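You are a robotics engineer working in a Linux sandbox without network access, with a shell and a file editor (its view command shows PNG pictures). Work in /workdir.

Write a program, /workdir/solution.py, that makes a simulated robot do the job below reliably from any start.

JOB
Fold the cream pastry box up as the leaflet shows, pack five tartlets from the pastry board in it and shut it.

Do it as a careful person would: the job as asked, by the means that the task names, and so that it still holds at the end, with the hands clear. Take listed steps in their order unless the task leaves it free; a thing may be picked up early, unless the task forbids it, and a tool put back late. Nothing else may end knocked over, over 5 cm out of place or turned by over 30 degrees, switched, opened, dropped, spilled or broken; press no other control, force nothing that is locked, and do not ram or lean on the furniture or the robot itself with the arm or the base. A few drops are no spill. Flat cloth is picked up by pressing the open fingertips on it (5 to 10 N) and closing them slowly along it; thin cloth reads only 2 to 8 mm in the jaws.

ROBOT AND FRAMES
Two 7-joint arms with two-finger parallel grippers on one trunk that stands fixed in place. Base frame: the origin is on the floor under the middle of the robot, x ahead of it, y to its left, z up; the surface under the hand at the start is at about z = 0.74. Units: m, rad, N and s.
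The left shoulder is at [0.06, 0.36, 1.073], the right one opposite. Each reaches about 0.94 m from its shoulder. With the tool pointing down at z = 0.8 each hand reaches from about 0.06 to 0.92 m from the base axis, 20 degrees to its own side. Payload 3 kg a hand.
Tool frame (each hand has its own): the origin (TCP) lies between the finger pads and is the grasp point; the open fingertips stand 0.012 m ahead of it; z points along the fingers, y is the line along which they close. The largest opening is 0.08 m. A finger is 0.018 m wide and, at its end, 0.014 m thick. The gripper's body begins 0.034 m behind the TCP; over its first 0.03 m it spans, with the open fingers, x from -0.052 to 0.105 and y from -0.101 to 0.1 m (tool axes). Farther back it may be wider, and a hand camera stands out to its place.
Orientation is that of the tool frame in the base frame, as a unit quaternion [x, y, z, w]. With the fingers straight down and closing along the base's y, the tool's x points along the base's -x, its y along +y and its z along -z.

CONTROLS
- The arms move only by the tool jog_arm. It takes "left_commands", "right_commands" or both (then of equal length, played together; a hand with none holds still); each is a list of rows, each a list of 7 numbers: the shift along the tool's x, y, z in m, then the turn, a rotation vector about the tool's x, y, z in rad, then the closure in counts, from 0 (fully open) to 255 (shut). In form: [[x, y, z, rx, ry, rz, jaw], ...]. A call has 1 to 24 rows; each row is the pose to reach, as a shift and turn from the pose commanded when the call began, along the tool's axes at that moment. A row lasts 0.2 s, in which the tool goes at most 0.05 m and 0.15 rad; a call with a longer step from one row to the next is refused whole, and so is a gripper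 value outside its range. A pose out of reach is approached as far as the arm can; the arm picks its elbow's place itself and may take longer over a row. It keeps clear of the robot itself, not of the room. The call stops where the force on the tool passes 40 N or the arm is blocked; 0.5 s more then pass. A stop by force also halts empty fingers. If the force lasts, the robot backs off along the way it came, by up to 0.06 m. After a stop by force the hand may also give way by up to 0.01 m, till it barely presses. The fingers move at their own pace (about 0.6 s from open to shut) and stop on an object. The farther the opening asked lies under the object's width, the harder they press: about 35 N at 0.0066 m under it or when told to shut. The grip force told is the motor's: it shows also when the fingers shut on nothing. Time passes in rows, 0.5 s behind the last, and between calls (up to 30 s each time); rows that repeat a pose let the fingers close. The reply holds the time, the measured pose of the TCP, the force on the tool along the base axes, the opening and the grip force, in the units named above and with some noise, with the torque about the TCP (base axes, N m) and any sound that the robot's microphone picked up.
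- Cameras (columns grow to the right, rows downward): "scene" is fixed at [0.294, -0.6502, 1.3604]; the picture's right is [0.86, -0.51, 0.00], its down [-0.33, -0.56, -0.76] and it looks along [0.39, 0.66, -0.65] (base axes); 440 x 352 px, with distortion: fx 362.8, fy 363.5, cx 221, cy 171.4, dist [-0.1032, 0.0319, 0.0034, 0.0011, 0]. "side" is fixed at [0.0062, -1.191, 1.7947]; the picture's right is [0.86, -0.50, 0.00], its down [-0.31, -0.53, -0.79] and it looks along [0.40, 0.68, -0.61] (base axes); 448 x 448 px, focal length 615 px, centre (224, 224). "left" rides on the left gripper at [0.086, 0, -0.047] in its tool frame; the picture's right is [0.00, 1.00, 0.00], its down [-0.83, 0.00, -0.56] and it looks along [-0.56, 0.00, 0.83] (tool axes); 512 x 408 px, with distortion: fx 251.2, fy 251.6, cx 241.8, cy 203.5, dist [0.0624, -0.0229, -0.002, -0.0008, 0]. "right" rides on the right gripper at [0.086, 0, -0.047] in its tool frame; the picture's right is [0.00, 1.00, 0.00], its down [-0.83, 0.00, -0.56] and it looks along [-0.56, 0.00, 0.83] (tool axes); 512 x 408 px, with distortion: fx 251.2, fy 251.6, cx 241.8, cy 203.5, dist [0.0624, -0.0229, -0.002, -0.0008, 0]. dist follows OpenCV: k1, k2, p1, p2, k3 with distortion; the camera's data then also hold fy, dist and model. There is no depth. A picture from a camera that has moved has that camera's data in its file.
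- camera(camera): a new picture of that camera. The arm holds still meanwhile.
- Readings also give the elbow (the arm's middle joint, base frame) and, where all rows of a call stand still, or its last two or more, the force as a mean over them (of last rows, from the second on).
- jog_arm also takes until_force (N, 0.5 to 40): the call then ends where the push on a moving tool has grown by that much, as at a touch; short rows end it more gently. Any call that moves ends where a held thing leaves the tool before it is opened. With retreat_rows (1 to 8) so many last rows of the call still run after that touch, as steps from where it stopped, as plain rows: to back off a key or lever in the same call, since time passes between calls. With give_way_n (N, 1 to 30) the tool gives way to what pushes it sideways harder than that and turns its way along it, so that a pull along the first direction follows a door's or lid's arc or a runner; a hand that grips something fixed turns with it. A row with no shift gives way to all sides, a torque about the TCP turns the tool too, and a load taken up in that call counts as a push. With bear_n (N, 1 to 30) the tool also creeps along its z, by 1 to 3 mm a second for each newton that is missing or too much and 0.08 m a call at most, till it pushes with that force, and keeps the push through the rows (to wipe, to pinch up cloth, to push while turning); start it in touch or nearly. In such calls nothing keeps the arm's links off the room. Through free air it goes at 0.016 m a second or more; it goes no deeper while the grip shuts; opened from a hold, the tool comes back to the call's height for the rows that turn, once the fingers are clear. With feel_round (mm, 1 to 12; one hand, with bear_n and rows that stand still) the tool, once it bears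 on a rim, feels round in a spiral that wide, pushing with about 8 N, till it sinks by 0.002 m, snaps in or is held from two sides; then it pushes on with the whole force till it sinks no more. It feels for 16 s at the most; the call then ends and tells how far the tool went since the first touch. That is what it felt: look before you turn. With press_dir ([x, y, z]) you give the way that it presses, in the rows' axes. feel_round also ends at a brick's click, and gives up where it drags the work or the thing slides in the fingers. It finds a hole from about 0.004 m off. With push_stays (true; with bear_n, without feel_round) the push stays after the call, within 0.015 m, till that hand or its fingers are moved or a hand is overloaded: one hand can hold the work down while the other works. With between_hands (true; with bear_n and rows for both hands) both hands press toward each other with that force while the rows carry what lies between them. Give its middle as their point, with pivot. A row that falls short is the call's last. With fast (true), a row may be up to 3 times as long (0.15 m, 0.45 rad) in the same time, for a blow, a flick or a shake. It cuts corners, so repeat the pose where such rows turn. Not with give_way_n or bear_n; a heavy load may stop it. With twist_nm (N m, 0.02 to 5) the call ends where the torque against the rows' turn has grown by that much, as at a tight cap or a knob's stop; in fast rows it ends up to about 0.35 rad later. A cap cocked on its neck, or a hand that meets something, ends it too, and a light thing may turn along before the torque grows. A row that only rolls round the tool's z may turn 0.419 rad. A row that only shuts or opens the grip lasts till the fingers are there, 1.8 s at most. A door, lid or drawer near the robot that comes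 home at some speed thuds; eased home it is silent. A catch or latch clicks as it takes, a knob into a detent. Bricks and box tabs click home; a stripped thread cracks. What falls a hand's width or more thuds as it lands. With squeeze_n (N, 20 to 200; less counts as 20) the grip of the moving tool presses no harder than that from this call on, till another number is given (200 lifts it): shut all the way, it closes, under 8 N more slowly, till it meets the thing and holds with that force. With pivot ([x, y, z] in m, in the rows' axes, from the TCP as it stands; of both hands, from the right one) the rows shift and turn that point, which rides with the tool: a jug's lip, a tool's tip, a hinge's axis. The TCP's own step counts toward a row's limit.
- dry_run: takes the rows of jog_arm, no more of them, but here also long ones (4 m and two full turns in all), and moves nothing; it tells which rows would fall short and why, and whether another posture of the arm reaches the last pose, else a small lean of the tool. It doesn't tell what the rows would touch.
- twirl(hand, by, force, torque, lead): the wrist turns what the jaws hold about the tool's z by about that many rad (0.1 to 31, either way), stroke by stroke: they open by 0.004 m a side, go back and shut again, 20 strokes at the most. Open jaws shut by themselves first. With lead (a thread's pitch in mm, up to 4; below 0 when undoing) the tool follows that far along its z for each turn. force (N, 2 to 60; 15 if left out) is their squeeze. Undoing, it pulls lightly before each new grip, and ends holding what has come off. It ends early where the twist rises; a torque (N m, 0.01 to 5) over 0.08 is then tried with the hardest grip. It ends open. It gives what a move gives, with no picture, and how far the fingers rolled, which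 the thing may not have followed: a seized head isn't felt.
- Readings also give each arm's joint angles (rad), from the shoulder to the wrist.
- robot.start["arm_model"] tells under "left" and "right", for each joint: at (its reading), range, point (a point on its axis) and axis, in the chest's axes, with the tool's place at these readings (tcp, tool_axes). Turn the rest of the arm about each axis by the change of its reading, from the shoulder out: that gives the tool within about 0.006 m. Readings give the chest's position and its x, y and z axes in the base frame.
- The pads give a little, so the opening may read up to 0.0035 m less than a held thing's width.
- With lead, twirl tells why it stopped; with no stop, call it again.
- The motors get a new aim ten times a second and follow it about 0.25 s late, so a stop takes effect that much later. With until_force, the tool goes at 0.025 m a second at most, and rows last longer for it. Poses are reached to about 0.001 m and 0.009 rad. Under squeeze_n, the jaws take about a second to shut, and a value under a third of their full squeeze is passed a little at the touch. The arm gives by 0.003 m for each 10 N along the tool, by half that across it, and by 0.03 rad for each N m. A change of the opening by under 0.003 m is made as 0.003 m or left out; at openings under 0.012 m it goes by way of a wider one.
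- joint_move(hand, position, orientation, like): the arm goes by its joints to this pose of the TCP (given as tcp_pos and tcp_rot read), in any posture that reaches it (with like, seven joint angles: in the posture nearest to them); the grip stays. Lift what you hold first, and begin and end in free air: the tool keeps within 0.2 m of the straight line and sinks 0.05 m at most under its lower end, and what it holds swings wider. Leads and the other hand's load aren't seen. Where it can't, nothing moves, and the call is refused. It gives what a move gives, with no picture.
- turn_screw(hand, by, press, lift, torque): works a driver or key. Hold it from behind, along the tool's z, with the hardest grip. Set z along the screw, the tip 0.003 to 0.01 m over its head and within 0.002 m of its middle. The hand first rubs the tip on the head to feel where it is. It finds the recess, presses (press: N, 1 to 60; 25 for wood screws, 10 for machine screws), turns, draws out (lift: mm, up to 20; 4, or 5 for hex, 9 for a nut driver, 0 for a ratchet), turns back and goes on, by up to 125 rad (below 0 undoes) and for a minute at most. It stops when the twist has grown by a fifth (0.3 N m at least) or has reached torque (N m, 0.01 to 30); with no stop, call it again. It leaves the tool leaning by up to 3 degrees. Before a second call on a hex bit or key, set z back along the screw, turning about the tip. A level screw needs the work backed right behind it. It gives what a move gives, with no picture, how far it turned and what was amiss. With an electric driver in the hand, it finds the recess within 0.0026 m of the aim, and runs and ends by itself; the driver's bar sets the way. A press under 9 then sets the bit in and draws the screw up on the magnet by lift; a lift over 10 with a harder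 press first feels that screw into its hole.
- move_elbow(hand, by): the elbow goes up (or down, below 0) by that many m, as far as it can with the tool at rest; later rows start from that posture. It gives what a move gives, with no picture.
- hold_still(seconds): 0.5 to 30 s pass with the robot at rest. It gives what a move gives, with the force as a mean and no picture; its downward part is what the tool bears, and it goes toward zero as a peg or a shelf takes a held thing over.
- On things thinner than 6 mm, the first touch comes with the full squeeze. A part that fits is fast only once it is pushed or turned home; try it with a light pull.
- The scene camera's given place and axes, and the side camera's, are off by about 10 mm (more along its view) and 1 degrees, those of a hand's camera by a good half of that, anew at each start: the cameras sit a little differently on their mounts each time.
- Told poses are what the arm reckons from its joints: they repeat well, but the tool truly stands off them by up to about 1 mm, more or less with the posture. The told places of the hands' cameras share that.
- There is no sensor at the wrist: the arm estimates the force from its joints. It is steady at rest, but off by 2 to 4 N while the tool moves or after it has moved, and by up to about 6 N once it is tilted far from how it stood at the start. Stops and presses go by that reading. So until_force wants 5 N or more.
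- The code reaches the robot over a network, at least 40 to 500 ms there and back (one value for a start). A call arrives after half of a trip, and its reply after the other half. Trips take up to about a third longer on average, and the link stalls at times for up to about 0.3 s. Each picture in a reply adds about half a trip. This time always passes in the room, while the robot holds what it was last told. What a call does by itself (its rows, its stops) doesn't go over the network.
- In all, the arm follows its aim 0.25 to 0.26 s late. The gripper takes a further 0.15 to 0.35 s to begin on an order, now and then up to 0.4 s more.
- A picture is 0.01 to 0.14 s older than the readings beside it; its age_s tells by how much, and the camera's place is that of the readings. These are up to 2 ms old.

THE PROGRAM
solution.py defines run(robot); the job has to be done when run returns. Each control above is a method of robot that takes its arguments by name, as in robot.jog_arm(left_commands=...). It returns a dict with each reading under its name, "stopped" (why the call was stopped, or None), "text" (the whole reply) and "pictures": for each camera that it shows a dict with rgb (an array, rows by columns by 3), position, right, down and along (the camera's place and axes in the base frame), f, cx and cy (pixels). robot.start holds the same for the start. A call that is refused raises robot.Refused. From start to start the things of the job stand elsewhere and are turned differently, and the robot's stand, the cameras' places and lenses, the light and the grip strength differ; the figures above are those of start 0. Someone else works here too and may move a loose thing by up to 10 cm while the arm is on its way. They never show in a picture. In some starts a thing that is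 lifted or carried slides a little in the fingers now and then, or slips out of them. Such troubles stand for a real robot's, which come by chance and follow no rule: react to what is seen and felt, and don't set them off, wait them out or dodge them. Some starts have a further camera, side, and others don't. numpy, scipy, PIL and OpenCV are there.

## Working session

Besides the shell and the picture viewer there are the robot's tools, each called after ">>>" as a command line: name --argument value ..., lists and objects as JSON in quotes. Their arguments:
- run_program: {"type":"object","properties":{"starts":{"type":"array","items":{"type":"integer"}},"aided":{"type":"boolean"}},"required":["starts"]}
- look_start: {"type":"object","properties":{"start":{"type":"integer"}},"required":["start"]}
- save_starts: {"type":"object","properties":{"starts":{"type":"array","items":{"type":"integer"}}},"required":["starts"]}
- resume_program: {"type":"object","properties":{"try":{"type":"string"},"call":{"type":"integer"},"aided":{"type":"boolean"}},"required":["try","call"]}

Start 0 reads:
time_s: 0.0
left_tcp_pos: [0.5545, 0.3725, 1.0766]
left_tcp_rot: [0.0, 1.0, 0.001, -0.001]
left_ft_force: [0.0, 0.0, 0.0]
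left_torque: [0.0, 0.0, 0.0]
left_finger_gap: 0.08
left_gripper_force: 0.1
left_joint angles: [-0.021, -0.161, -0.003, 2.239, -0.002, 1.065, -0.024]
left_elbow: [0.091, 0.361, 1.398]
right_tcp_pos: [0.5866, -0.1609, 1.0176]
right_tcp_rot: [0.0, 1.0, 0.0, 0.0]
right_ft_force: [0.0, 0.0, 0.0]
right_torque: [0.0, 0.0, 0.0]
right_finger_gap: 0.08
right_gripper_force: 0.0
right_joint angles: [0.265, 0.101, 0.098, 2.086, -0.012, 0.956, 0.37]
right_elbow: [0.1681, -0.3223, 1.3788]
chest position: [0.0001, -0.0001, 1.0731]
chest axes: [[1.0, 0.0, 0.0], [0.0, 1.0, 0.0], [0.0, 0.0, 1.0]]
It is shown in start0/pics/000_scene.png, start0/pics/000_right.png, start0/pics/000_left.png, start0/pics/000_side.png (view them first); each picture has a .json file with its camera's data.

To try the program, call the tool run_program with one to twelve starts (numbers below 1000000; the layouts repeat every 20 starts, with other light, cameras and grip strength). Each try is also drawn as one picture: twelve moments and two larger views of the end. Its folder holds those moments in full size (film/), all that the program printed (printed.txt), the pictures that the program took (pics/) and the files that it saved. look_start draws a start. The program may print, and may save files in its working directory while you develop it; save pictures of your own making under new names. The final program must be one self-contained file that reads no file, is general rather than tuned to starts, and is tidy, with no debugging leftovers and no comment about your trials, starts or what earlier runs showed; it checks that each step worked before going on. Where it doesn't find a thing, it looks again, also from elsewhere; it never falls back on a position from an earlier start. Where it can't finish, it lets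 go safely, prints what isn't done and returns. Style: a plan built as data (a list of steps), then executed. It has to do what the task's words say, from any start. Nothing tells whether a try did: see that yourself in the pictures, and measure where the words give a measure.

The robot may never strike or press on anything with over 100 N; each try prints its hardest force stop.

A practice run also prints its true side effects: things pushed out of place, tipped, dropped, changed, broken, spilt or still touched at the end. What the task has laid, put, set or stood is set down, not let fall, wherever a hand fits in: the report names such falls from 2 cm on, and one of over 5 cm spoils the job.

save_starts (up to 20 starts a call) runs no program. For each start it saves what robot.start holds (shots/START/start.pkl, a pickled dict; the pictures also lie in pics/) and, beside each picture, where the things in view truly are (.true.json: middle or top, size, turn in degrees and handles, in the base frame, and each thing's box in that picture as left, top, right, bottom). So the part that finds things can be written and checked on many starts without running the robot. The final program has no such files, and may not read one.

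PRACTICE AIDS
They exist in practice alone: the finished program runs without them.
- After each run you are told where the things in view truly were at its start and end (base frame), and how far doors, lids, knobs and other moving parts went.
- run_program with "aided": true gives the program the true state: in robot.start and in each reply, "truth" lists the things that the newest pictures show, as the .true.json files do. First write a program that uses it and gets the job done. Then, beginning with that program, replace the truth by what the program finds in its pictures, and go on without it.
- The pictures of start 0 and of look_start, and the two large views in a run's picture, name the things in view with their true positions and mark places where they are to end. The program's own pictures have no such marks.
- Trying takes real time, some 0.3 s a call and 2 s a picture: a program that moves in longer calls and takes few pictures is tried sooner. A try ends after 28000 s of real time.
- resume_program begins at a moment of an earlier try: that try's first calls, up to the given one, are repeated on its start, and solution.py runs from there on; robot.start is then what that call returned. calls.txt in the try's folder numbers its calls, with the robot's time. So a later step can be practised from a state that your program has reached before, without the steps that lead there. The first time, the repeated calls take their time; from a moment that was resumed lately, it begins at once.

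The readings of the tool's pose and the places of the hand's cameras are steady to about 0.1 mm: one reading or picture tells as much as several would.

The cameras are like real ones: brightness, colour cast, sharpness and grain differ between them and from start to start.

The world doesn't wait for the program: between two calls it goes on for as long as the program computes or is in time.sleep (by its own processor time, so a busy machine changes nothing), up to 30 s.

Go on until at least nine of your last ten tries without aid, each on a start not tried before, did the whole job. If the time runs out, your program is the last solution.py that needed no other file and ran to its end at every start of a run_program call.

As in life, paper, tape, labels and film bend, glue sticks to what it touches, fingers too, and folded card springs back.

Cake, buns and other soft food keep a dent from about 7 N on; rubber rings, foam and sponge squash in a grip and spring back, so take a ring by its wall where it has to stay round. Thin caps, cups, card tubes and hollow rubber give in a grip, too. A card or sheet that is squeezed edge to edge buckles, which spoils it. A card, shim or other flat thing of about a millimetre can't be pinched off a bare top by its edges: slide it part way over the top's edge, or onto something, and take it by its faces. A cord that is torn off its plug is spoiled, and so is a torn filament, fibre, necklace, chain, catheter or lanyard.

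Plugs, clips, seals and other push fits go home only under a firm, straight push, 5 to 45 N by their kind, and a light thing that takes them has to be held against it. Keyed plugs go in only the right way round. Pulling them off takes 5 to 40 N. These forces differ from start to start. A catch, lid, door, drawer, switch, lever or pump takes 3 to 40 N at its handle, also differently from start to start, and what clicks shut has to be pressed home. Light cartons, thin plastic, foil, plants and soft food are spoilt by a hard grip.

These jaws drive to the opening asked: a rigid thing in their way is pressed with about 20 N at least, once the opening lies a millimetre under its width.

```bash
cd /workdir; ls -laR . | head -50; cat start0/pics/*.json; nproc; free -g; python3 -V
```

```text
.:
total 16
drwxr-xr-x  4 agent agent 4096 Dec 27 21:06 .
drwxr-xr-x 22 root  root  4096 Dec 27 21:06 ..
drwxr-xr-x  2 agent agent 4096 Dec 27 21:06 pics
drwxr-xr-x  3 agent agent 4096 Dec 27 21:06 start0

./pics:
total 8
drwxr-xr-x 2 agent agent 4096 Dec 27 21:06 .
drwxr-xr-x 4 agent agent 4096 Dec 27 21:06 ..

./start0:
total 12
drwxr-xr-x 3 agent agent 4096 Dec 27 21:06 .
drwxr-xr-x 4 agent agent 4096 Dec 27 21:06 ..
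drwxr-xr-x 2 agent agent 4096 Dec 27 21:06 pics

./start0/pics:
total 1220
drwxr-xr-x 2 agent agent   4096 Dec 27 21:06 .
drwxr-xr-x 3 agent agent   4096 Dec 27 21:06 ..
-rw-r--r-- 1 agent agent    274 Jan  1  1970 000_left.json
-rw-r--r-- 1 agent agent 293588 Jan  1  1970 000_left.png
-rw-r--r-- 1 agent agent    277 Jan  1  1970 000_right.json
-rw-r--r-- 1 agent agent 351365 Jan  1  1970 000_right.png
-rw-r--r-- 1 agent agent    274 Jan  1  1970 000_scene.json
-rw-r--r-- 1 agent agent 228699 Jan  1  1970 000_scene.png
-rw-r--r-- 1 agent agent    198 Jan  1  1970 000_side.json
-rw-r--r-- 1 agent agent 346421 Jan  1  1970 000_side.png
{"position": [0.4684, 0.3722, 1.124], "right": [0.0013, 1.0, 0.0007], "down": [0.8281, -0.0015, 0.5606], "along": [0.5606, -0.0002, -0.8281], "f": 251.2, "cx": 241.8, "cy": 203.5, "fy": 251.6, "dist": [0.0624, -0.0229, -0.002, -0.0008, 0], "model": "radial", "age_s": 0.094}{"position": [0.5005, -0.1614, 1.0645], "right": [0.0009, 1.0, -0.0005], "down": [0.8278, -0.0005, 0.5611], "along": [0.5611, -0.0009, -0.8278], "f": 251.2, "cx": 241.8, "cy": 203.5, "fy": 251.6, "dist": [0.0624, -0.0229, -0.002, -0.0008, 0], "model": "radial", "age_s": 0.095}{"position": [0.294, -0.6502, 1.3604], "right": [0.8628, -0.5056, 0.0], "down": [-0.3275, -0.5588, -0.7619], "along": [0.3853, 0.6574, -0.6476], "f": 362.8, "cx": 221.0, "cy": 171.4, "fy": 363.5, "dist": [-0.1032, 0.0319, 0.0034, 0.0011, 0], "model": "radial", "age_s": 0.1}{"position": [0.0062, -1.191, 1.7947], "right": [0.8633, -0.5047, 0.0], "down": [-0.3096, -0.5296, -0.7897], "along": [0.3986, 0.6818, -0.6134], "f": 615.4, "cx": 224.0, "cy": 224.0, "age_s": 0.105}2
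               total        used        free      shared  buff/cache   available
Mem:               3           0           3           0           0           3
Swap:              0           0           0
Python 3.13.15
```

View /workdir/start0/pics/000_scene.png

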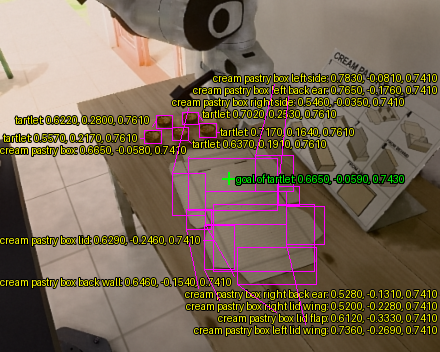

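View /workdir/start0/pics/000_right.png

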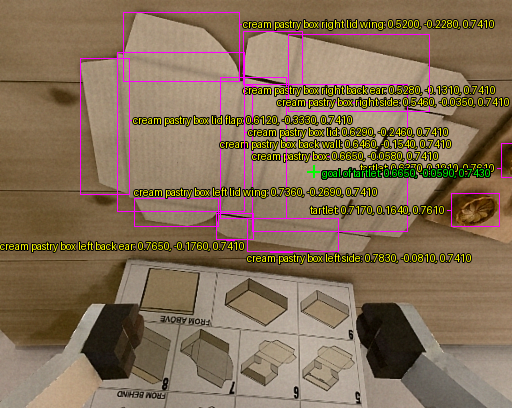

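View /workdir/start0/pics/000_left.png

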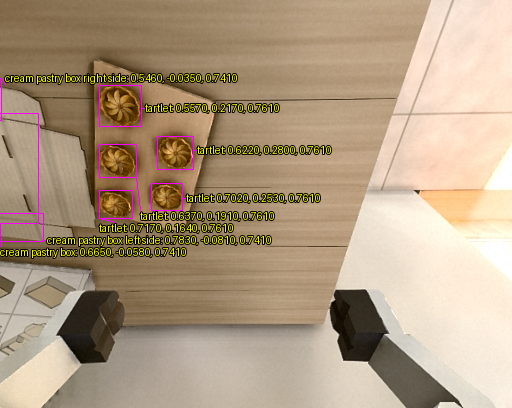

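View /workdir/start0/pics/000_side.png

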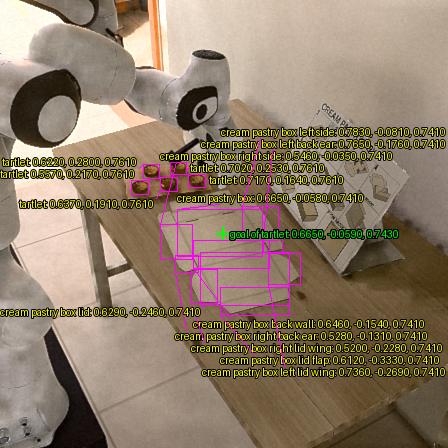

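>>> save_starts --starts '[0,1,2,3,4,5,6,7,8,9,10,11,12,13,14,15,16,17,18,19]'

```text
shots/0: start.pkl, pics/000_scene.true.json, pics/000_right.true.json, pics/000_left.true.json, pics/000_side.true.json
shots/1: start.pkl, pics/000_scene.true.json, pics/000_right.true.json, pics/000_left.true.json, pics/000_side.true.json
shots/2: start.pkl, pics/000_scene.true.json, pics/000_right.true.json, pics/000_left.true.json, pics/000_side.true.json
shots/3: start.pkl, pics/000_scene.true.json, pics/000_right.true.json, pics/000_left.true.json, pics/000_side.true.json
shots/4: start.pkl, pics/000_scene.true.json, pics/000_right.true.json, pics/000_left.true.json, pics/000_side.true.json
shots/5: start.pkl, pics/000_scene.true.json, pics/000_right.true.json, pics/000_left.true.json, pics/000_side.true.json
shots/6: start.pkl, pics/000_scene.true.json, pics/000_right.true.json, pics/000_left.true.json, pics/000_side.true.json
shots/7: start.pkl, pics/000_scene.true.json, pics/000_right.true.json, pics/000_left.true.json, pics/000_side.true.json
shots/8: start.pkl, pics/000_scene.true.json, pics/000_right.true.json, pics/000_left.true.json, pics/000_side.true.json
shots/9: start.pkl, pics/000_scene.true.json, pics/000_right.true.json, pics/000_left.true.json, pics/000_side.true.json
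shots/10: start.pkl, pics/000_scene.true.json, pics/000_right.true.json, pics/000_left.true.json, pics/000_side.true.json
shots/11: start.pkl, pics/000_scene.true.json, pics/000_right.true.json, pics/000_left.true.json, pics/000_side.true.json
shots/12: start.pkl, pics/000_scene.true.json, pics/000_right.true.json, pics/000_left.true.json, pics/000_side.true.json
shots/13: start.pkl, pics/000_scene.true.json, pics/000_right.true.json, pics/000_left.true.json, pics/000_side.true.json
shots/14: start.pkl, pics/000_scene.true.json, pics/000_right.true.json, pics/000_left.true.json, pics/000_side.true.json
shots/15: start.pkl, pics/000_scene.true.json, pics/000_right.true.json, pics/000_left.true.json, pics/000_side.true.json
shots/16: start.pkl, pics/000_scene.true.json, pics/000_right.true.json, pics/000_left.true.json, pics/000_side.true.json
shots/17: start.pkl, pics/000_scene.true.json, pics/000_right.true.json, pics/000_left.true.json, pics/000_side.true.json
shots/18: start.pkl, pics/000_scene.true.json, pics/000_right.true.json, pics/000_left.true.json, pics/000_side.true.json
shots/19: start.pkl, pics/000_scene.true.json, pics/000_right.true.json, pics/000_left.true.json, pics/000_side.true.json
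```

```bash
cd /workdir; ls -R shots/0; cat shots/0/pics/000_right.true.json; echo; cat shots/0/pics/000_scene.true.json | python3 -m json.tool | head -100; python3 -c "
import pickle
d=pickle.load(open('shots/0/start.pkl','rb'))
for k,v in d.items():
    if k!='pictures': print(k,':',v)
for k,v in d['pictures'].items(): print(k,{a:(b if a!='rgb' else b.shape) for a,b in v.items()})
"; pip list 2>/dev/null
```

```text
shots/0:
pics
start.pkl

shots/0/pics:
000_left.json
000_left.png
000_left.true.json
000_right.json
000_right.png
000_right.true.json
000_scene.json
000_scene.png
000_scene.true.json
000_side.json
000_side.png
000_side.true.json
{"time_s": 0.0, "things": [{"name": "cream pastry box", "centre": [0.665, -0.058, 0.741], "size": [0.193, 0.148, 0.003], "yaw": 169.0, "tilt": 0, "foot_top_z": [0.74, 0.743], "box": [252, 84, 407, 231]}, {"name": "tartlet", "centre": [0.637, 0.191, 0.761], "size": [0.05, 0.05, 0.018], "yaw": -83.0, "tilt": 0, "foot_top_z": [0.752, 0.77], "box": [501, 143, 517, 177]}, {"name": "cream pastry box inside", "top": [0.665, -0.059, 0.743], "size": [0.166, 0.111], "yaw": 169.0}, {"name": "tartlet", "centre": [0.717, 0.164, 0.761], "size": [0.05, 0.05, 0.018], "yaw": -58.0, "tilt": 0, "foot_top_z": [0.752, 0.77], "box": [451, 193, 499, 226]}, {"name": "tartlet", "centre": [0.557, 0.217, 0.761], "size": [0.05, 0.05, 0.018], "yaw": -108.0, "tilt": 0, "foot_top_z": [0.752, 0.77]}, {"name": "tartlet", "centre": [0.702, 0.253, 0.761], "size": [0.05, 0.05, 0.018], "yaw": -8.0, "tilt": 0, "foot_top_z": [0.752, 0.77]}, {"name": "tartlet", "centre": [0.622, 0.28, 0.761], "size": [0.05, 0.05, 0.018], "yaw": -33.0, "tilt": 0, "foot_top_z": [0.752, 0.77]}, {"name": "cream pastry box back wall", "centre": [0.646, -0.154, 0.741], "moves": "turns", "axis":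 [-0.98, 0.19, 0.0], "pivot": [0.651, -0.131, 0.741], "now": -0.0, "shut_open": [90.0, 0.0], "box": [220, 77, 286, 218]}, {"name": "cream pastry box right back ear", "centre": [0.528, -0.131, 0.741], "handles": [[0.528, -0.152, 0.741]], "moves": "turns", "axis": [-0.98, 0.19, 0.0], "pivot": [0.532, -0.104, 0.741], "now": 0.0, "shut_open": [90.0, 0.0], "box": [243, 31, 302, 84]}, {"name": "cream pastry box right lid wing", "centre": [0.52, -0.228, 0.741], "handles": [[0.504, -0.236, 0.741]], "moves": "turns", "axis": [0.19, 0.98, 0.0], "pivot": [0.538, -0.228, 0.741], "now": 0.0, "shut_open": [90.0, 0.0], "box": [123, 12, 239, 81]}, {"name": "cream pastry box lid", "centre": [0.629, -0.246, 0.741], "moves": "turns", "axis": [-0.98, 0.19, 0.0], "pivot": [0.642, -0.178, 0.741], "now": 0.0, "shut_open": [90.0, 0.0], "box": [117, 52, 244, 211]}, {"name": "cream pastry box right side", "centre": [0.546, -0.035, 0.741], "moves": "turns", "axis": [0.19, 0.98, 0.0], "pivot": [0.57, -0.04, 0.741], "now": 0.0, "shut_open": [90.0, 0.0], "box": [288, 34, 429, 111]}, {"name": "cream pastry box lid flap", "centre": [0.612, -0.333, 0.741], "handles": [[0.61, -0.345, 0.741]], "moves": "turns", "axis": [-0.98, 0.19, 0.0], "pivot": [0.616, -0.313, 0.741], "now": 0.0, "shut_open": [90.0, 0.0], "box": [80, 58, 129, 194]}, {"name": "cream pastry box left back ear", "centre": [0.765, -0.176, 0.741], "handles": [[0.751, -0.195, 0.741]], "moves": "turns", "axis": [-0.98, 0.19, 0.0], "pivot": [0.771, -0.15, 0.741], "now": 0.0, "shut_open": [90.0, 0.0], "box": [216, 213, 253, 239]}, {"name": "cream pastry box left lid wing", "centre": [0.736, -0.269, 0.741], "handles": [[0.748, -0.283, 0.741]], "moves": "turns", "axis": [-0.19, -0.98, 0.0], "pivot": [0.719, -0.263, 0.741], "now": 0.0, "shut_open":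 [90.0, 0.0], "box": [134, 198, 218, 226]}, {"name": "cream pastry box left side", "centre": [0.783, -0.081, 0.741], "moves": "turns", "axis": [-0.19, -0.98, 0.0], "pivot": [0.76, -0.076, 0.741], "now": 0.0, "shut_open": [90.0, 0.0], "box": [247, 218, 338, 251]}]}
{
    "time_s": 0.0,
    "things": [
        {
            "name": "cream pastry box",
            "centre": [
                0.665,
                -0.058,
                0.741
            ],
            "size": [
                0.193,
                0.148,
                0.003
            ],
            "yaw": 169.0,
            "tilt": 0,
            "foot_top_z": [
                0.74,
                0.743
            ],
            "box": [
                188,
                158,
                277,
                210
            ]
        },
        {
            "name": "tartlet",
            "centre": [
                0.637,
                0.191,
                0.761
            ],
            "size": [
                0.05,
                0.05,
                0.018
            ],
            "yaw": -83.0,
            "tilt": 0,
            "foot_top_z": [
                0.752,
                0.77
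            ],
            "box": [
                172,
                127,
                188,
                140
            ]
        },
        {
            "name": "cream pastry box inside",
            "top": [
                0.665,
                -0.059,
                0.743
            ],
            "size": [
                0.166,
                0.111
            ],
            "yaw": 169.0
        },
        {
            "name": "tartlet",
            "centre": [
                0.717,
                0.164,
                0.761
            ],
            "size": [
                0.05,
                0.05,
                0.018
            ],
            "yaw": -58.0,
            "tilt": 0,
            "foot_top_z": [
                0.752,
                0.77
            ],
            "box": [
                199,
                123,
                216,
                137
            ]
        },
        {
            "name": "tartlet",
            "centre": [
                0.557,
                0.217,
                0.761
            ],
            "size": [
                0.05,
stopped : None
text : time_s: 0.0
left_tcp_pos: [0.5545, 0.3725, 1.0766]
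left_tcp_rot: [0.0, 1.0, 0.001, -0.001]
left_ft_force: [0.0, 0.0, 0.0]
left_torque: [0.0, 0.0, 0.0]
left_finger_gap: 0.08
left_gripper_force: 0.1
left_joint angles: [-0.021, -0.161, -0.003, 2.239, -0.002, 1.065, -0.024]
left_elbow: [0.091, 0.361, 1.398]
right_tcp_pos: [0.5866, -0.1609, 1.0176]
right_tcp_rot: [0.0, 1.0, 0.0, 0.0]
right_ft_force: [0.0, 0.0, 0.0]
right_torque: [0.0, 0.0, 0.0]
right_finger_gap: 0.08
right_gripper_force: 0.0
right_joint angles: [0.265, 0.101, 0.098, 2.086, -0.012, 0.956, 0.37]
right_elbow: [0.1681, -0.3223, 1.3788]
chest position: [0.0001, -0.0001, 1.0731]
chest axes: [[1.0, 0.0, 0.0], [0.0, 1.0, 0.0], [0.0, 0.0, 1.0]]
time_s : 0.0
left_tcp_pos : [0.5545, 0.3725, 1.0766]
left_tcp_rot : [0.0, 1.0, 0.001, -0.001]
left_ft_force : [0.0, 0.0, 0.0]
left_torque : [0.0, 0.0, 0.0]
left_finger_gap : 0.08
left_gripper_force : 0.1
left_joint angles : [-0.021, -0.161, -0.003, 2.239, -0.002, 1.065, -0.024]
left_elbow : [0.091, 0.361, 1.398]
right_tcp_pos : [0.5866, -0.1609, 1.0176]
right_tcp_rot : [0.0, 1.0, 0.0, 0.0]
right_ft_force : [0.0, 0.0, 0.0]
right_torque : [0.0, 0.0, 0.0]
right_finger_gap : 0.08
right_gripper_force : 0.0
right_joint angles : [0.265, 0.101, 0.098, 2.086, -0.012, 0.956, 0.37]
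right_elbow : [0.1681, -0.3223, 1.3788]
chest position : [0.0001, -0.0001, 1.0731]
chest axes : [[1.0, 0.0, 0.0], [0.0, 1.0, 0.0], [0.0, 0.0, 1.0]]
arm_model : {'left': {'at': [-0.02025, -0.16022, -0.00436, 2.23891, -0.00209, 1.06395, -0.02409], 'range': [[-2.86234, 2.86234], [-1.72788, 1.72788], [-2.86234, 2.86234], [0.10472, 3.03687], [-2.86234, 2.86234], [-0.57596, 3.12414], [-3.64774, 2.07694]], 'point': [[0.06, 0.36, 0.0], [0.06, 0.36, 0.0], [0.0096, 0.359, 0.312], [0.091, 0.361, 0.3251], [0.4666, 0.3701, 0.2104], [0.4666, 0.3701, 0.2104], [0.5544, 0.3723, 0.1033]], 'axis': [[0.0, 0.0, -1.0], [-0.0203, 0.9998, 0.0], [0.1595, 0.0032, -0.9872], [-0.0245, 0.9997, -0.0007], [-0.8735, -0.0211, 0.4864], [-0.0235, 0.9997, 0.0012], [0.0012, -0.0012, 1.0]], 'slides': [False, False, False, False, False, False, False], 'tcp': [0.5543, 0.3724, 0.0033], 'tool_axes': [[-1.0, 0.0006, 0.0012], [0.0006, 1.0, 0.0012], [-0.0012, 0.0012, -1.0]]}, 'right': {'at': [0.26564, 0.1014, 0.09774, 2.08549, -0.01204, 0.95592, 0.37001], 'range': [[-2.86234, 2.86234], [-1.72788, 1.72788], [-2.86234, 2.86234], [0.10472, 3.03687], [-2.86234, 2.86234], [-0.57596, 3.12414], [-3.64774, 2.07694]], 'point': [[0.06, -0.36, 0.0], [0.06, -0.36, 0.0], [0.0909, -0.3516, 0.3144], [0.1676, -0.3224, 0.3061], [0.5047, -0.1927, 0.1517], [0.5047, -0.1927, 0.1517], [0.5866, -0.1609, 0.0446]], 'axis': [[0.0, 0.0, 1.0], [-0.2626, 0.9649, 0.0], [0.0978, 0.0266, 0.9949], [-0.355, 0.9348, 0.0099], [0.7612, 0.2952, -0.5775], [-0.3615, 0.9324, 0.0], [-0.0006, -0.0002, -1.0]], 'slides': [False, False, False, False, False, False, False], 'tcp': [0.5866, -0.161, -0.0554], 'tool_axes': [[-1.0, 0.0001, 0.0006], [0.0001, 1.0, -0.0002], [-0.0006, -0.0002, -1.0]]}}
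scene {'position': array([ 0.294 , -0.6502,  1.3604]), 'right': array([ 0.8628, -0.5056,  0.    ]), 'down': array([-0.3275, -0.5588, -0.7619]), 'along': array([ 0.3853,  0.6574, -0.6476]), 'f': 362.8, 'cx': 221.0, 'cy': 171.4, 'fy': 363.5, 'dist': array([-0.1032,  0.0319,  0.0034,  0.0011,  0.    ]), 'model': 'radial', 'age_s': 0.1, 'rgb': (352, 440, 3)}
right {'position': array([ 0.5005, -0.1614,  1.0645]), 'right': array([ 9.e-04,  1.e+00, -5.e-04]), 'down': array([ 8.278e-01, -5.000e-04,  5.611e-01]), 'along': array([ 0.5611, -0.0009, -0.8278]), 'f': 251.2, 'cx': 241.8, 'cy': 203.5, 'fy': 251.6, 'dist': array([ 0.0624, -0.0229, -0.002 , -0.0008,  0.    ]), 'model': 'radial', 'age_s': 0.095, 'rgb': (408, 512, 3)}
left {'position': array([0.4684, 0.3722, 1.124 ]), 'right': array([1.3e-03, 1.0e+00, 7.0e-04]), 'down': array([ 0.8281, -0.0015,  0.5606]), 'along': array([ 5.606e-01, -2.000e-04, -8.281e-01]), 'f': 251.2, 'cx': 241.8, 'cy': 203.5, 'fy': 251.6, 'dist': array([ 0.0624, -0.0229, -0.002 , -0.0008,  0.    ]), 'model': 'radial', 'age_s': 0.094, 'rgb': (408, 512, 3)}
side {'position': array([ 0.0062, -1.191 ,  1.7947]), 'right': array([ 0.8633, -0.5047,  0.    ]), 'down': array([-0.3096, -0.5296, -0.7897]), 'along': array([ 0.3986,  0.6818, -0.6134]), 'f': 615.4, 'cx': 224.0, 'cy': 224.0, 'age_s': 0.105, 'rgb': (448, 448, 3)}
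```

```bash
cd /workdir; mkdir -p tmp; python3 -c "
import pickle, cv2, numpy as np
from PIL import Image
d=pickle.load(open('shots/0/start.pkl','rb'))
for k,v in d['pictures'].items():
    im=Image.fromarray(v['rgb']); im=im.resize((im.width*3,im.height*3),Image.LANCZOS); im.save(f'tmp/s0_{k}.png')
print(cv2.__version__, np.__version__)
ims=[]
for s in range(20):
    d=pickle.load(open(f'shots/{s}/start.pkl','rb'))
    ims.append(cv2.resize(d['pictures']['scene']['rgb'],(440,352)))
    print(s, list(d['pictures']), d['left_tcp_pos'], d['right_tcp_pos'], d['chest position'], d['pictures']['scene']['position'], d['pictures']['scene']['rgb'].shape, d['pictures']['right']['rgb'].shape,d['pictures']['right']['f'])
M=np.vstack([np.hstack(ims[i*4:i*4+4]) for i in range(5)])
Image.fromarray(M).save('tmp/scenes.png')
"; python3 -c "import matplotlib" ; python3 -c "import mujoco"; which gcc
```

```text
4.12.0 2.3.5
0 ['scene', 'right', 'left', 'side'] [0.5545, 0.3725, 1.0766] [0.5866, -0.1609, 1.0176] [0.0001, -0.0001, 1.0731] [ 0.294  -0.6502  1.3604] (352, 440, 3) (408, 512, 3) 251.2
1 ['scene', 'right', 'left', 'side'] [0.5914, 0.3492, 1.0133] [0.509, -0.1463, 1.0275] [-0.0, -0.0, 1.0732] [-0.0485 -1.2649  1.873 ] (352, 440, 3) (408, 512, 3) 251.2
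2 ['scene', 'right', 'left', 'side'] [0.5733, 0.3449, 1.0133] [0.5067, -0.09, 1.0173] [0.0001, 0.0, 1.0729] [0.5431 0.7895 1.8565] (352, 440, 3) (408, 512, 3) 251.2
3 ['scene', 'right', 'left', 'side'] [0.548, 0.2631, 1.0538] [0.5873, -0.2935, 1.0372] [0.0001, 0.0001, 1.0728] [ 0.2639 -0.9462  1.6796] (352, 440, 3) (408, 512, 3) 251.2
4 ['scene', 'right', 'left', 'side'] [0.5855, 0.2982, 1.0553] [0.6092, -0.27, 1.073] [0.0002, -0.0001, 1.0729] [ 0.294  -0.8187  1.4617] (352, 440, 3) (408, 512, 3) 251.2
5 ['scene', 'right', 'left', 'side'] [0.4379, 0.3743, 1.0747] [0.6104, -0.1318, 1.048] [-0.0, 0.0001, 1.0729] [0.2909 0.848  1.7625] (352, 440, 3) (408, 512, 3) 251.2
6 ['scene', 'right', 'left', 'side'] [0.5121, 0.2078, 1.0365] [0.6163, -0.2008, 1.0174] [-0.0002, -0.0001, 1.073] [ 0.5461 -0.8592  1.4125] (352, 440, 3) (408, 512, 3) 251.2
7 ['scene', 'right', 'left', 'side'] [0.5604, 0.2899, 1.043] [0.5273, -0.2195, 1.0471] [0.0, 0.0002, 1.0729] [ 0.2425 -0.9068  1.7851] (352, 440, 3) (408, 512, 3) 251.2
8 ['scene', 'right', 'left', 'side'] [0.44, 0.2872, 1.0418] [0.5191, -0.1075, 1.0424] [0.0001, 0.0, 1.073] [1.0638 0.4536 1.5439] (352, 440, 3) (408, 512, 3) 251.2
9 ['scene', 'right', 'left', 'side'] [0.552, 0.2417, 1.0788] [0.5124, -0.1276, 1.0239] [0.0001, -0.0001, 1.0729] [ 0.4263 -1.1571  1.5047] (352, 440, 3) (408, 512, 3) 251.2
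10 ['scene', 'right', 'left', 'side'] [0.6027, 0.2448, 0.978] [0.6535, -0.1936, 1.0694] [0.0, -0.0, 1.0732] [ 0.0127 -0.9822  1.5137] (352, 440, 3) (408, 512, 3) 251.2
11 ['scene', 'right', 'left', 'side'] [0.4713, 0.2691, 1.0408] [0.51, -0.2131, 0.981] [0.0001, -0.0002, 1.073] [ 0.4434 -0.9837  1.8587] (352, 440, 3) (408, 512, 3) 251.2
12 ['scene', 'right', 'left', 'side'] [0.5624, 0.1801, 1.0542] [0.6123, -0.2965, 1.0267] [-0.0001, 0.0, 1.0728] [ 0.3925 -1.2188  1.5022] (352, 440, 3) (408, 512, 3) 251.2
13 ['scene', 'right', 'left', 'side'] [0.5501, 0.3776, 1.0047] [0.5903, -0.1638, 0.9923] [-0.0002, -0.0, 1.0728] [1.0785 0.4501 1.5561] (352, 440, 3) (408, 512, 3) 251.2
14 ['scene', 'right', 'left', 'side'] [0.4178, 0.3034, 1.0361] [0.6635, -0.1141, 1.0073] [-0.0, 0.0001, 1.073] [0.5854 0.8174 1.3734] (352, 440, 3) (408, 512, 3) 251.2
15 ['scene', 'right', 'left', 'side'] [0.3193, 0.69, 0.9933] [0.5517, -0.0876, 0.987] [0.0001, 0.0, 1.073] [0.3821 0.8636 1.6856] (352, 440, 3) (408, 512, 3) 251.2
16 ['scene', 'right', 'left', 'side'] [0.5576, 0.3427, 0.9731] [0.566, -0.1881, 1.0244] [0.0001, 0.0001, 1.0728] [ 0.2466 -1.1358  1.5113] (352, 440, 3) (408, 512, 3) 251.2
17 ['scene', 'right', 'left', 'side'] [0.4688, 0.3444, 1.05] [0.6673, -0.1622, 0.9987] [-0.0001, 0.0, 1.073] [ 0.2584 -0.5985  1.4656] (352, 440, 3) (408, 512, 3) 251.2
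18 ['scene', 'right', 'left', 'side'] [0.5173, 0.3508, 1.0254] [0.5589, -0.1984, 1.0613] [-0.0001, -0.0, 1.073] [0.8731 0.5369 1.5317] (352, 440, 3) (408, 512, 3) 251.2
19 ['scene', 'right', 'left', 'side'] [0.3457, 0.667, 0.9752] [0.5209, -0.148, 0.9751] [-0.0, -0.0001, 1.0731] [0.3638 0.7853 1.7165] (352, 440, 3) (408, 512, 3) 251.2Traceback (most recent call last):
  File "<string>", line 1, in <module>
    import matplotlib
ModuleNotFoundError: No module named 'matplotlib'
which: no gcc in (/usr/local/sbin:/usr/local/bin:/usr/sbin:/usr/bin:/sbin:/bin)
```

View /workdir/tmp/s0_right.png

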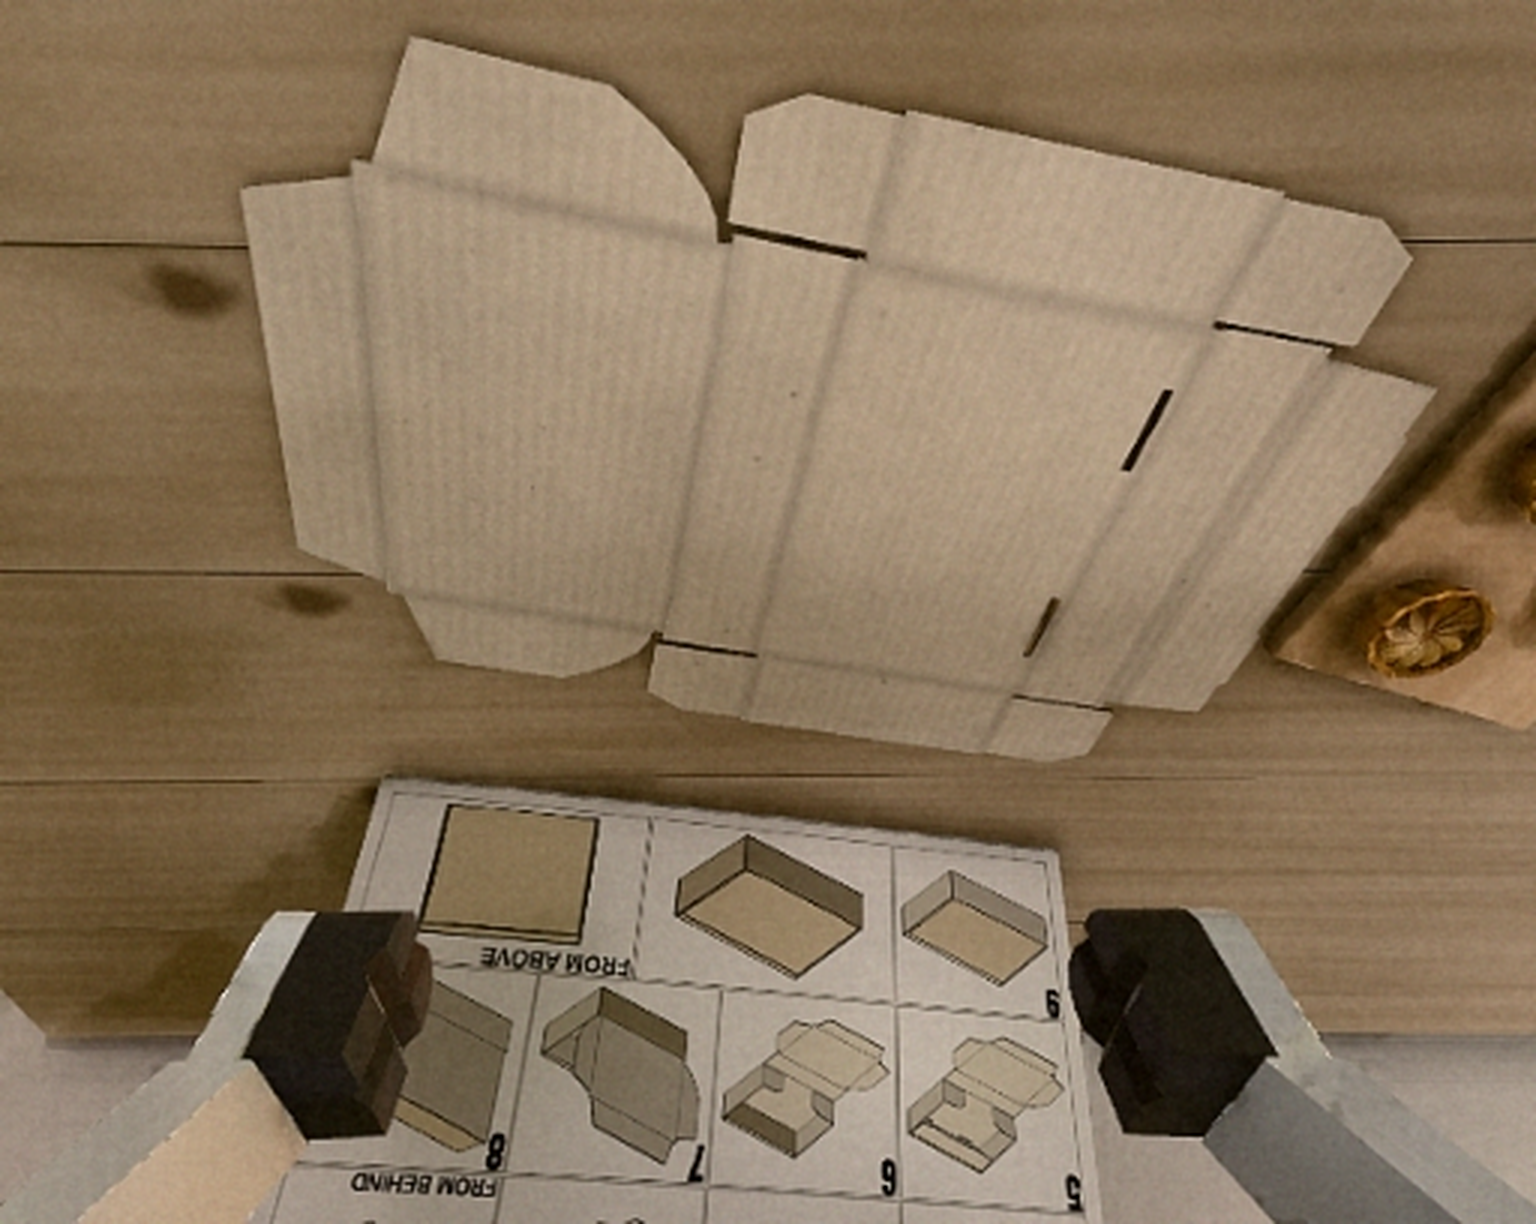

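View /workdir/tmp/scenes.png

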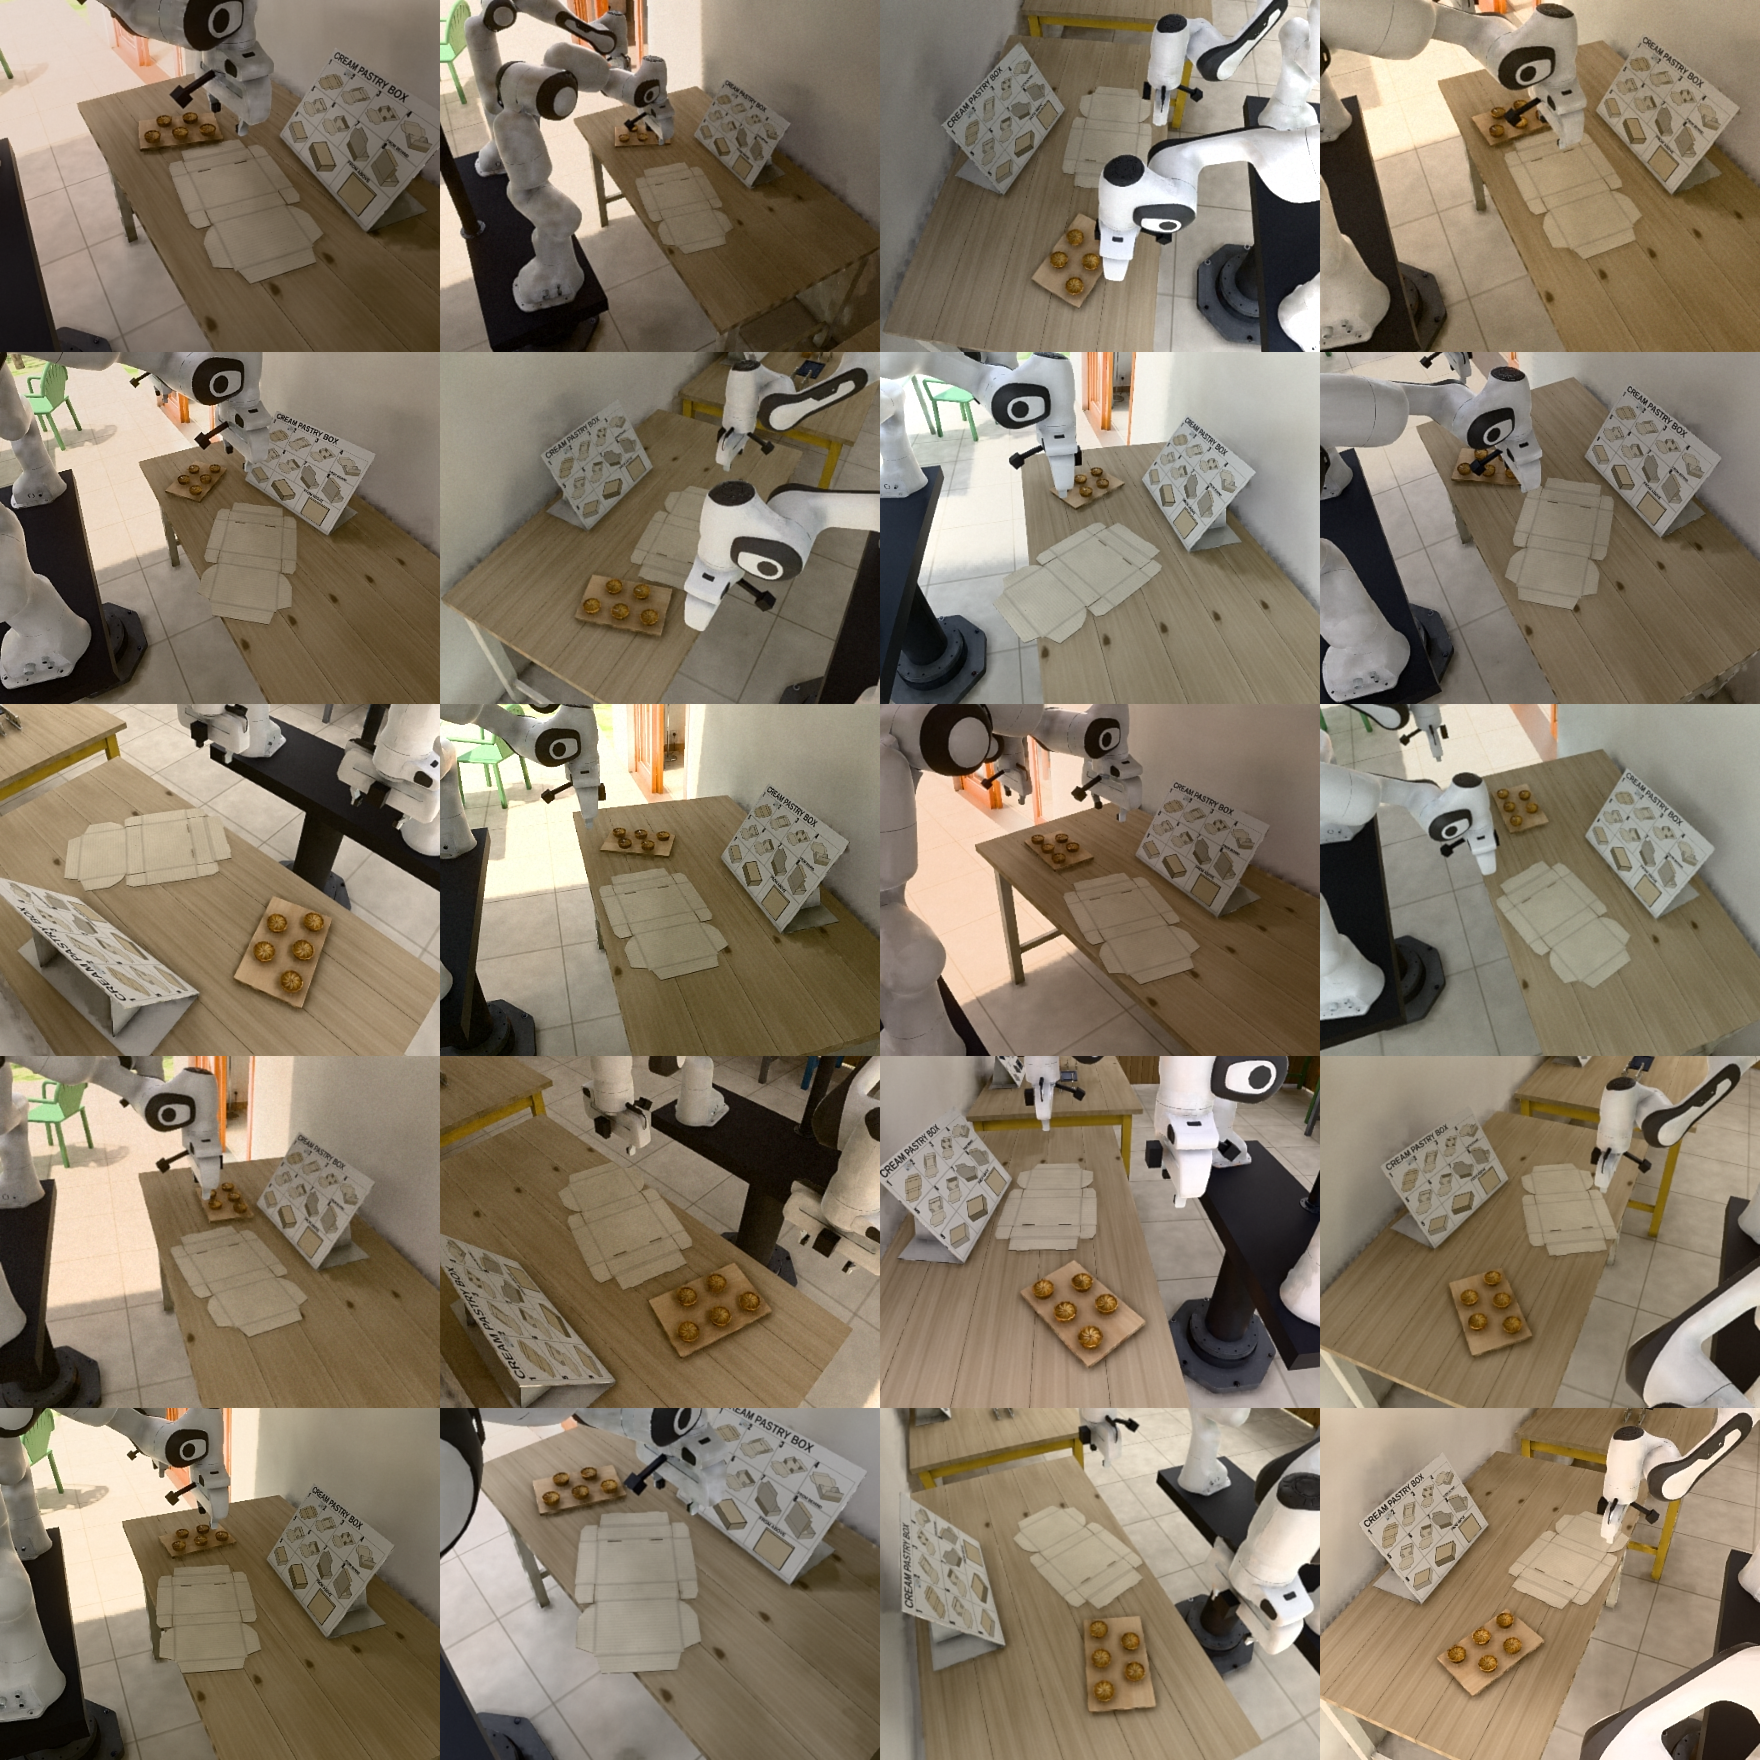

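```bash
cd /workdir; cat > lib0.py <<'E'
import numpy as np, json, time
from scipy.spatial.transform import Rotation as Rot, Slerp
from PIL import Image

def unit(v):
    v=np.array(v,float); return v/np.linalg.norm(v)
def frame(z,y=None,x=None):
    z=unit(z)
    if y is not None:
        x=unit(np.cross(y,z))
    else:
        x=np.array(x,float); x=unit(x-z*(x@z))
    return np.column_stack([x,np.cross(z,x),z])
class Arms:
    def __init__(s,robot):
        s.r=robot; s.last=robot.start
        s.p={h:np.array(robot.start[h+'_tcp_pos']) for h in('left','right')}
        s.R={h:Rot.from_quat(robot.start[h+'_tcp_rot']).as_matrix() for h in('left','right')}
        s.jaw={'left':0,'right':0}
    def sync(s,h):
        s.p[h]=np.array(s.last[h+'_tcp_pos']); s.R[h]=Rot.from_quat(s.last[h+'_tcp_rot']).as_matrix()
    def go(s,h,p,R=None,jaw=None,step=0.04,**kw):
        p=np.array(p,float); R=s.R[h] if R is None else R
        if jaw is not None: s.jaw[h]=jaw
        p0,R0=s.p[h],s.R[h]
        rv=Rot.from_matrix(R0.T@R).as_rotvec()
        n=int(max(1,np.ceil(np.linalg.norm(p-p0)/step),np.ceil(np.linalg.norm(rv)/0.14)))
        pts=[(p0+(p-p0)*i/n,R0@Rot.from_rotvec(rv*i/n).as_matrix()) for i in range(1,n+1)]
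        for k in range(0,n,20):
            rows=[[*(s.R[h].T@(q-s.p[h])),*Rot.from_matrix(s.R[h].T@Q).as_rotvec(),s.jaw[h]] for q,Q in pts[k:k+20]]
            rows=[[float(a) for a in r] for r in rows]
            s.last=s.r.jog_arm(**{h+'_commands':rows},**kw)
            s.p[h],s.R[h]=pts[k:k+20][-1]
            if s.last['stopped']:
                print('STOP',s.last['stopped']); s.sync(h); break
        print(h,'->',np.round(p,4),'got',s.last[h+'_tcp_pos'],'F',s.last[h+'_ft_force'])
        return s.last
CAMP=np.array([0.086,0,-0.047]); CAMR=np.array([[0,1,0],[-0.828,0,-0.561],[-0.561,0,0.828]]).T
def campose(pos,target,right):
    z=unit(np.array(target)-pos); x=np.array(right,float); x=unit(x-z*(x@z)); C=np.column_stack([x,np.cross(z,x),z])
    R=Rot.from_matrix(C@CAMR.T).as_matrix()
    return np.array(pos)-R@CAMP,R
E
cat lib0.py > solution.py; cat >> solution.py <<'E'
def run(robot):
    print(json.dumps(robot.start.get('truth'))[:6000])
    A=Arms(robot)
    A.go('right',*campose([0.70,-0.12,1.10],[0.95,-0.12,0.87],[0,1,0]))
    print(A.last['text']); print(A.last.keys(), A.last['pictures'].keys())
    r=robot.camera(camera='right'); print(r['text']); print(json.dumps(r.get('truth'))[:6000])
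    for y,z in((-0.04,0.93),(-0.18,0.93),(-0.18,0.84),(-0.04,0.84)):
        A.go('right',*campose([0.78+(z-0.93)*0.5,y,z+0.13],[0.96+(z-0.93)*0.5,y,z],[0,1,0]))
        robot.camera(camera='right')
    A.go('right',*campose([0.66,-0.10,1.10],[0.66,-0.10,0.74],[0,1,0]))
    robot.camera(camera='right')
    A.go('right',*campose([0.66,0.0,0.95],[0.66,0.0,0.74],[0,1,0]))
    robot.camera(camera='right')
    A.go('right',*campose([0.63,-0.22,0.95],[0.63,-0.22,0.74],[0,1,0]))
    robot.camera(camera='right')
E
```

```text
(no output)
```

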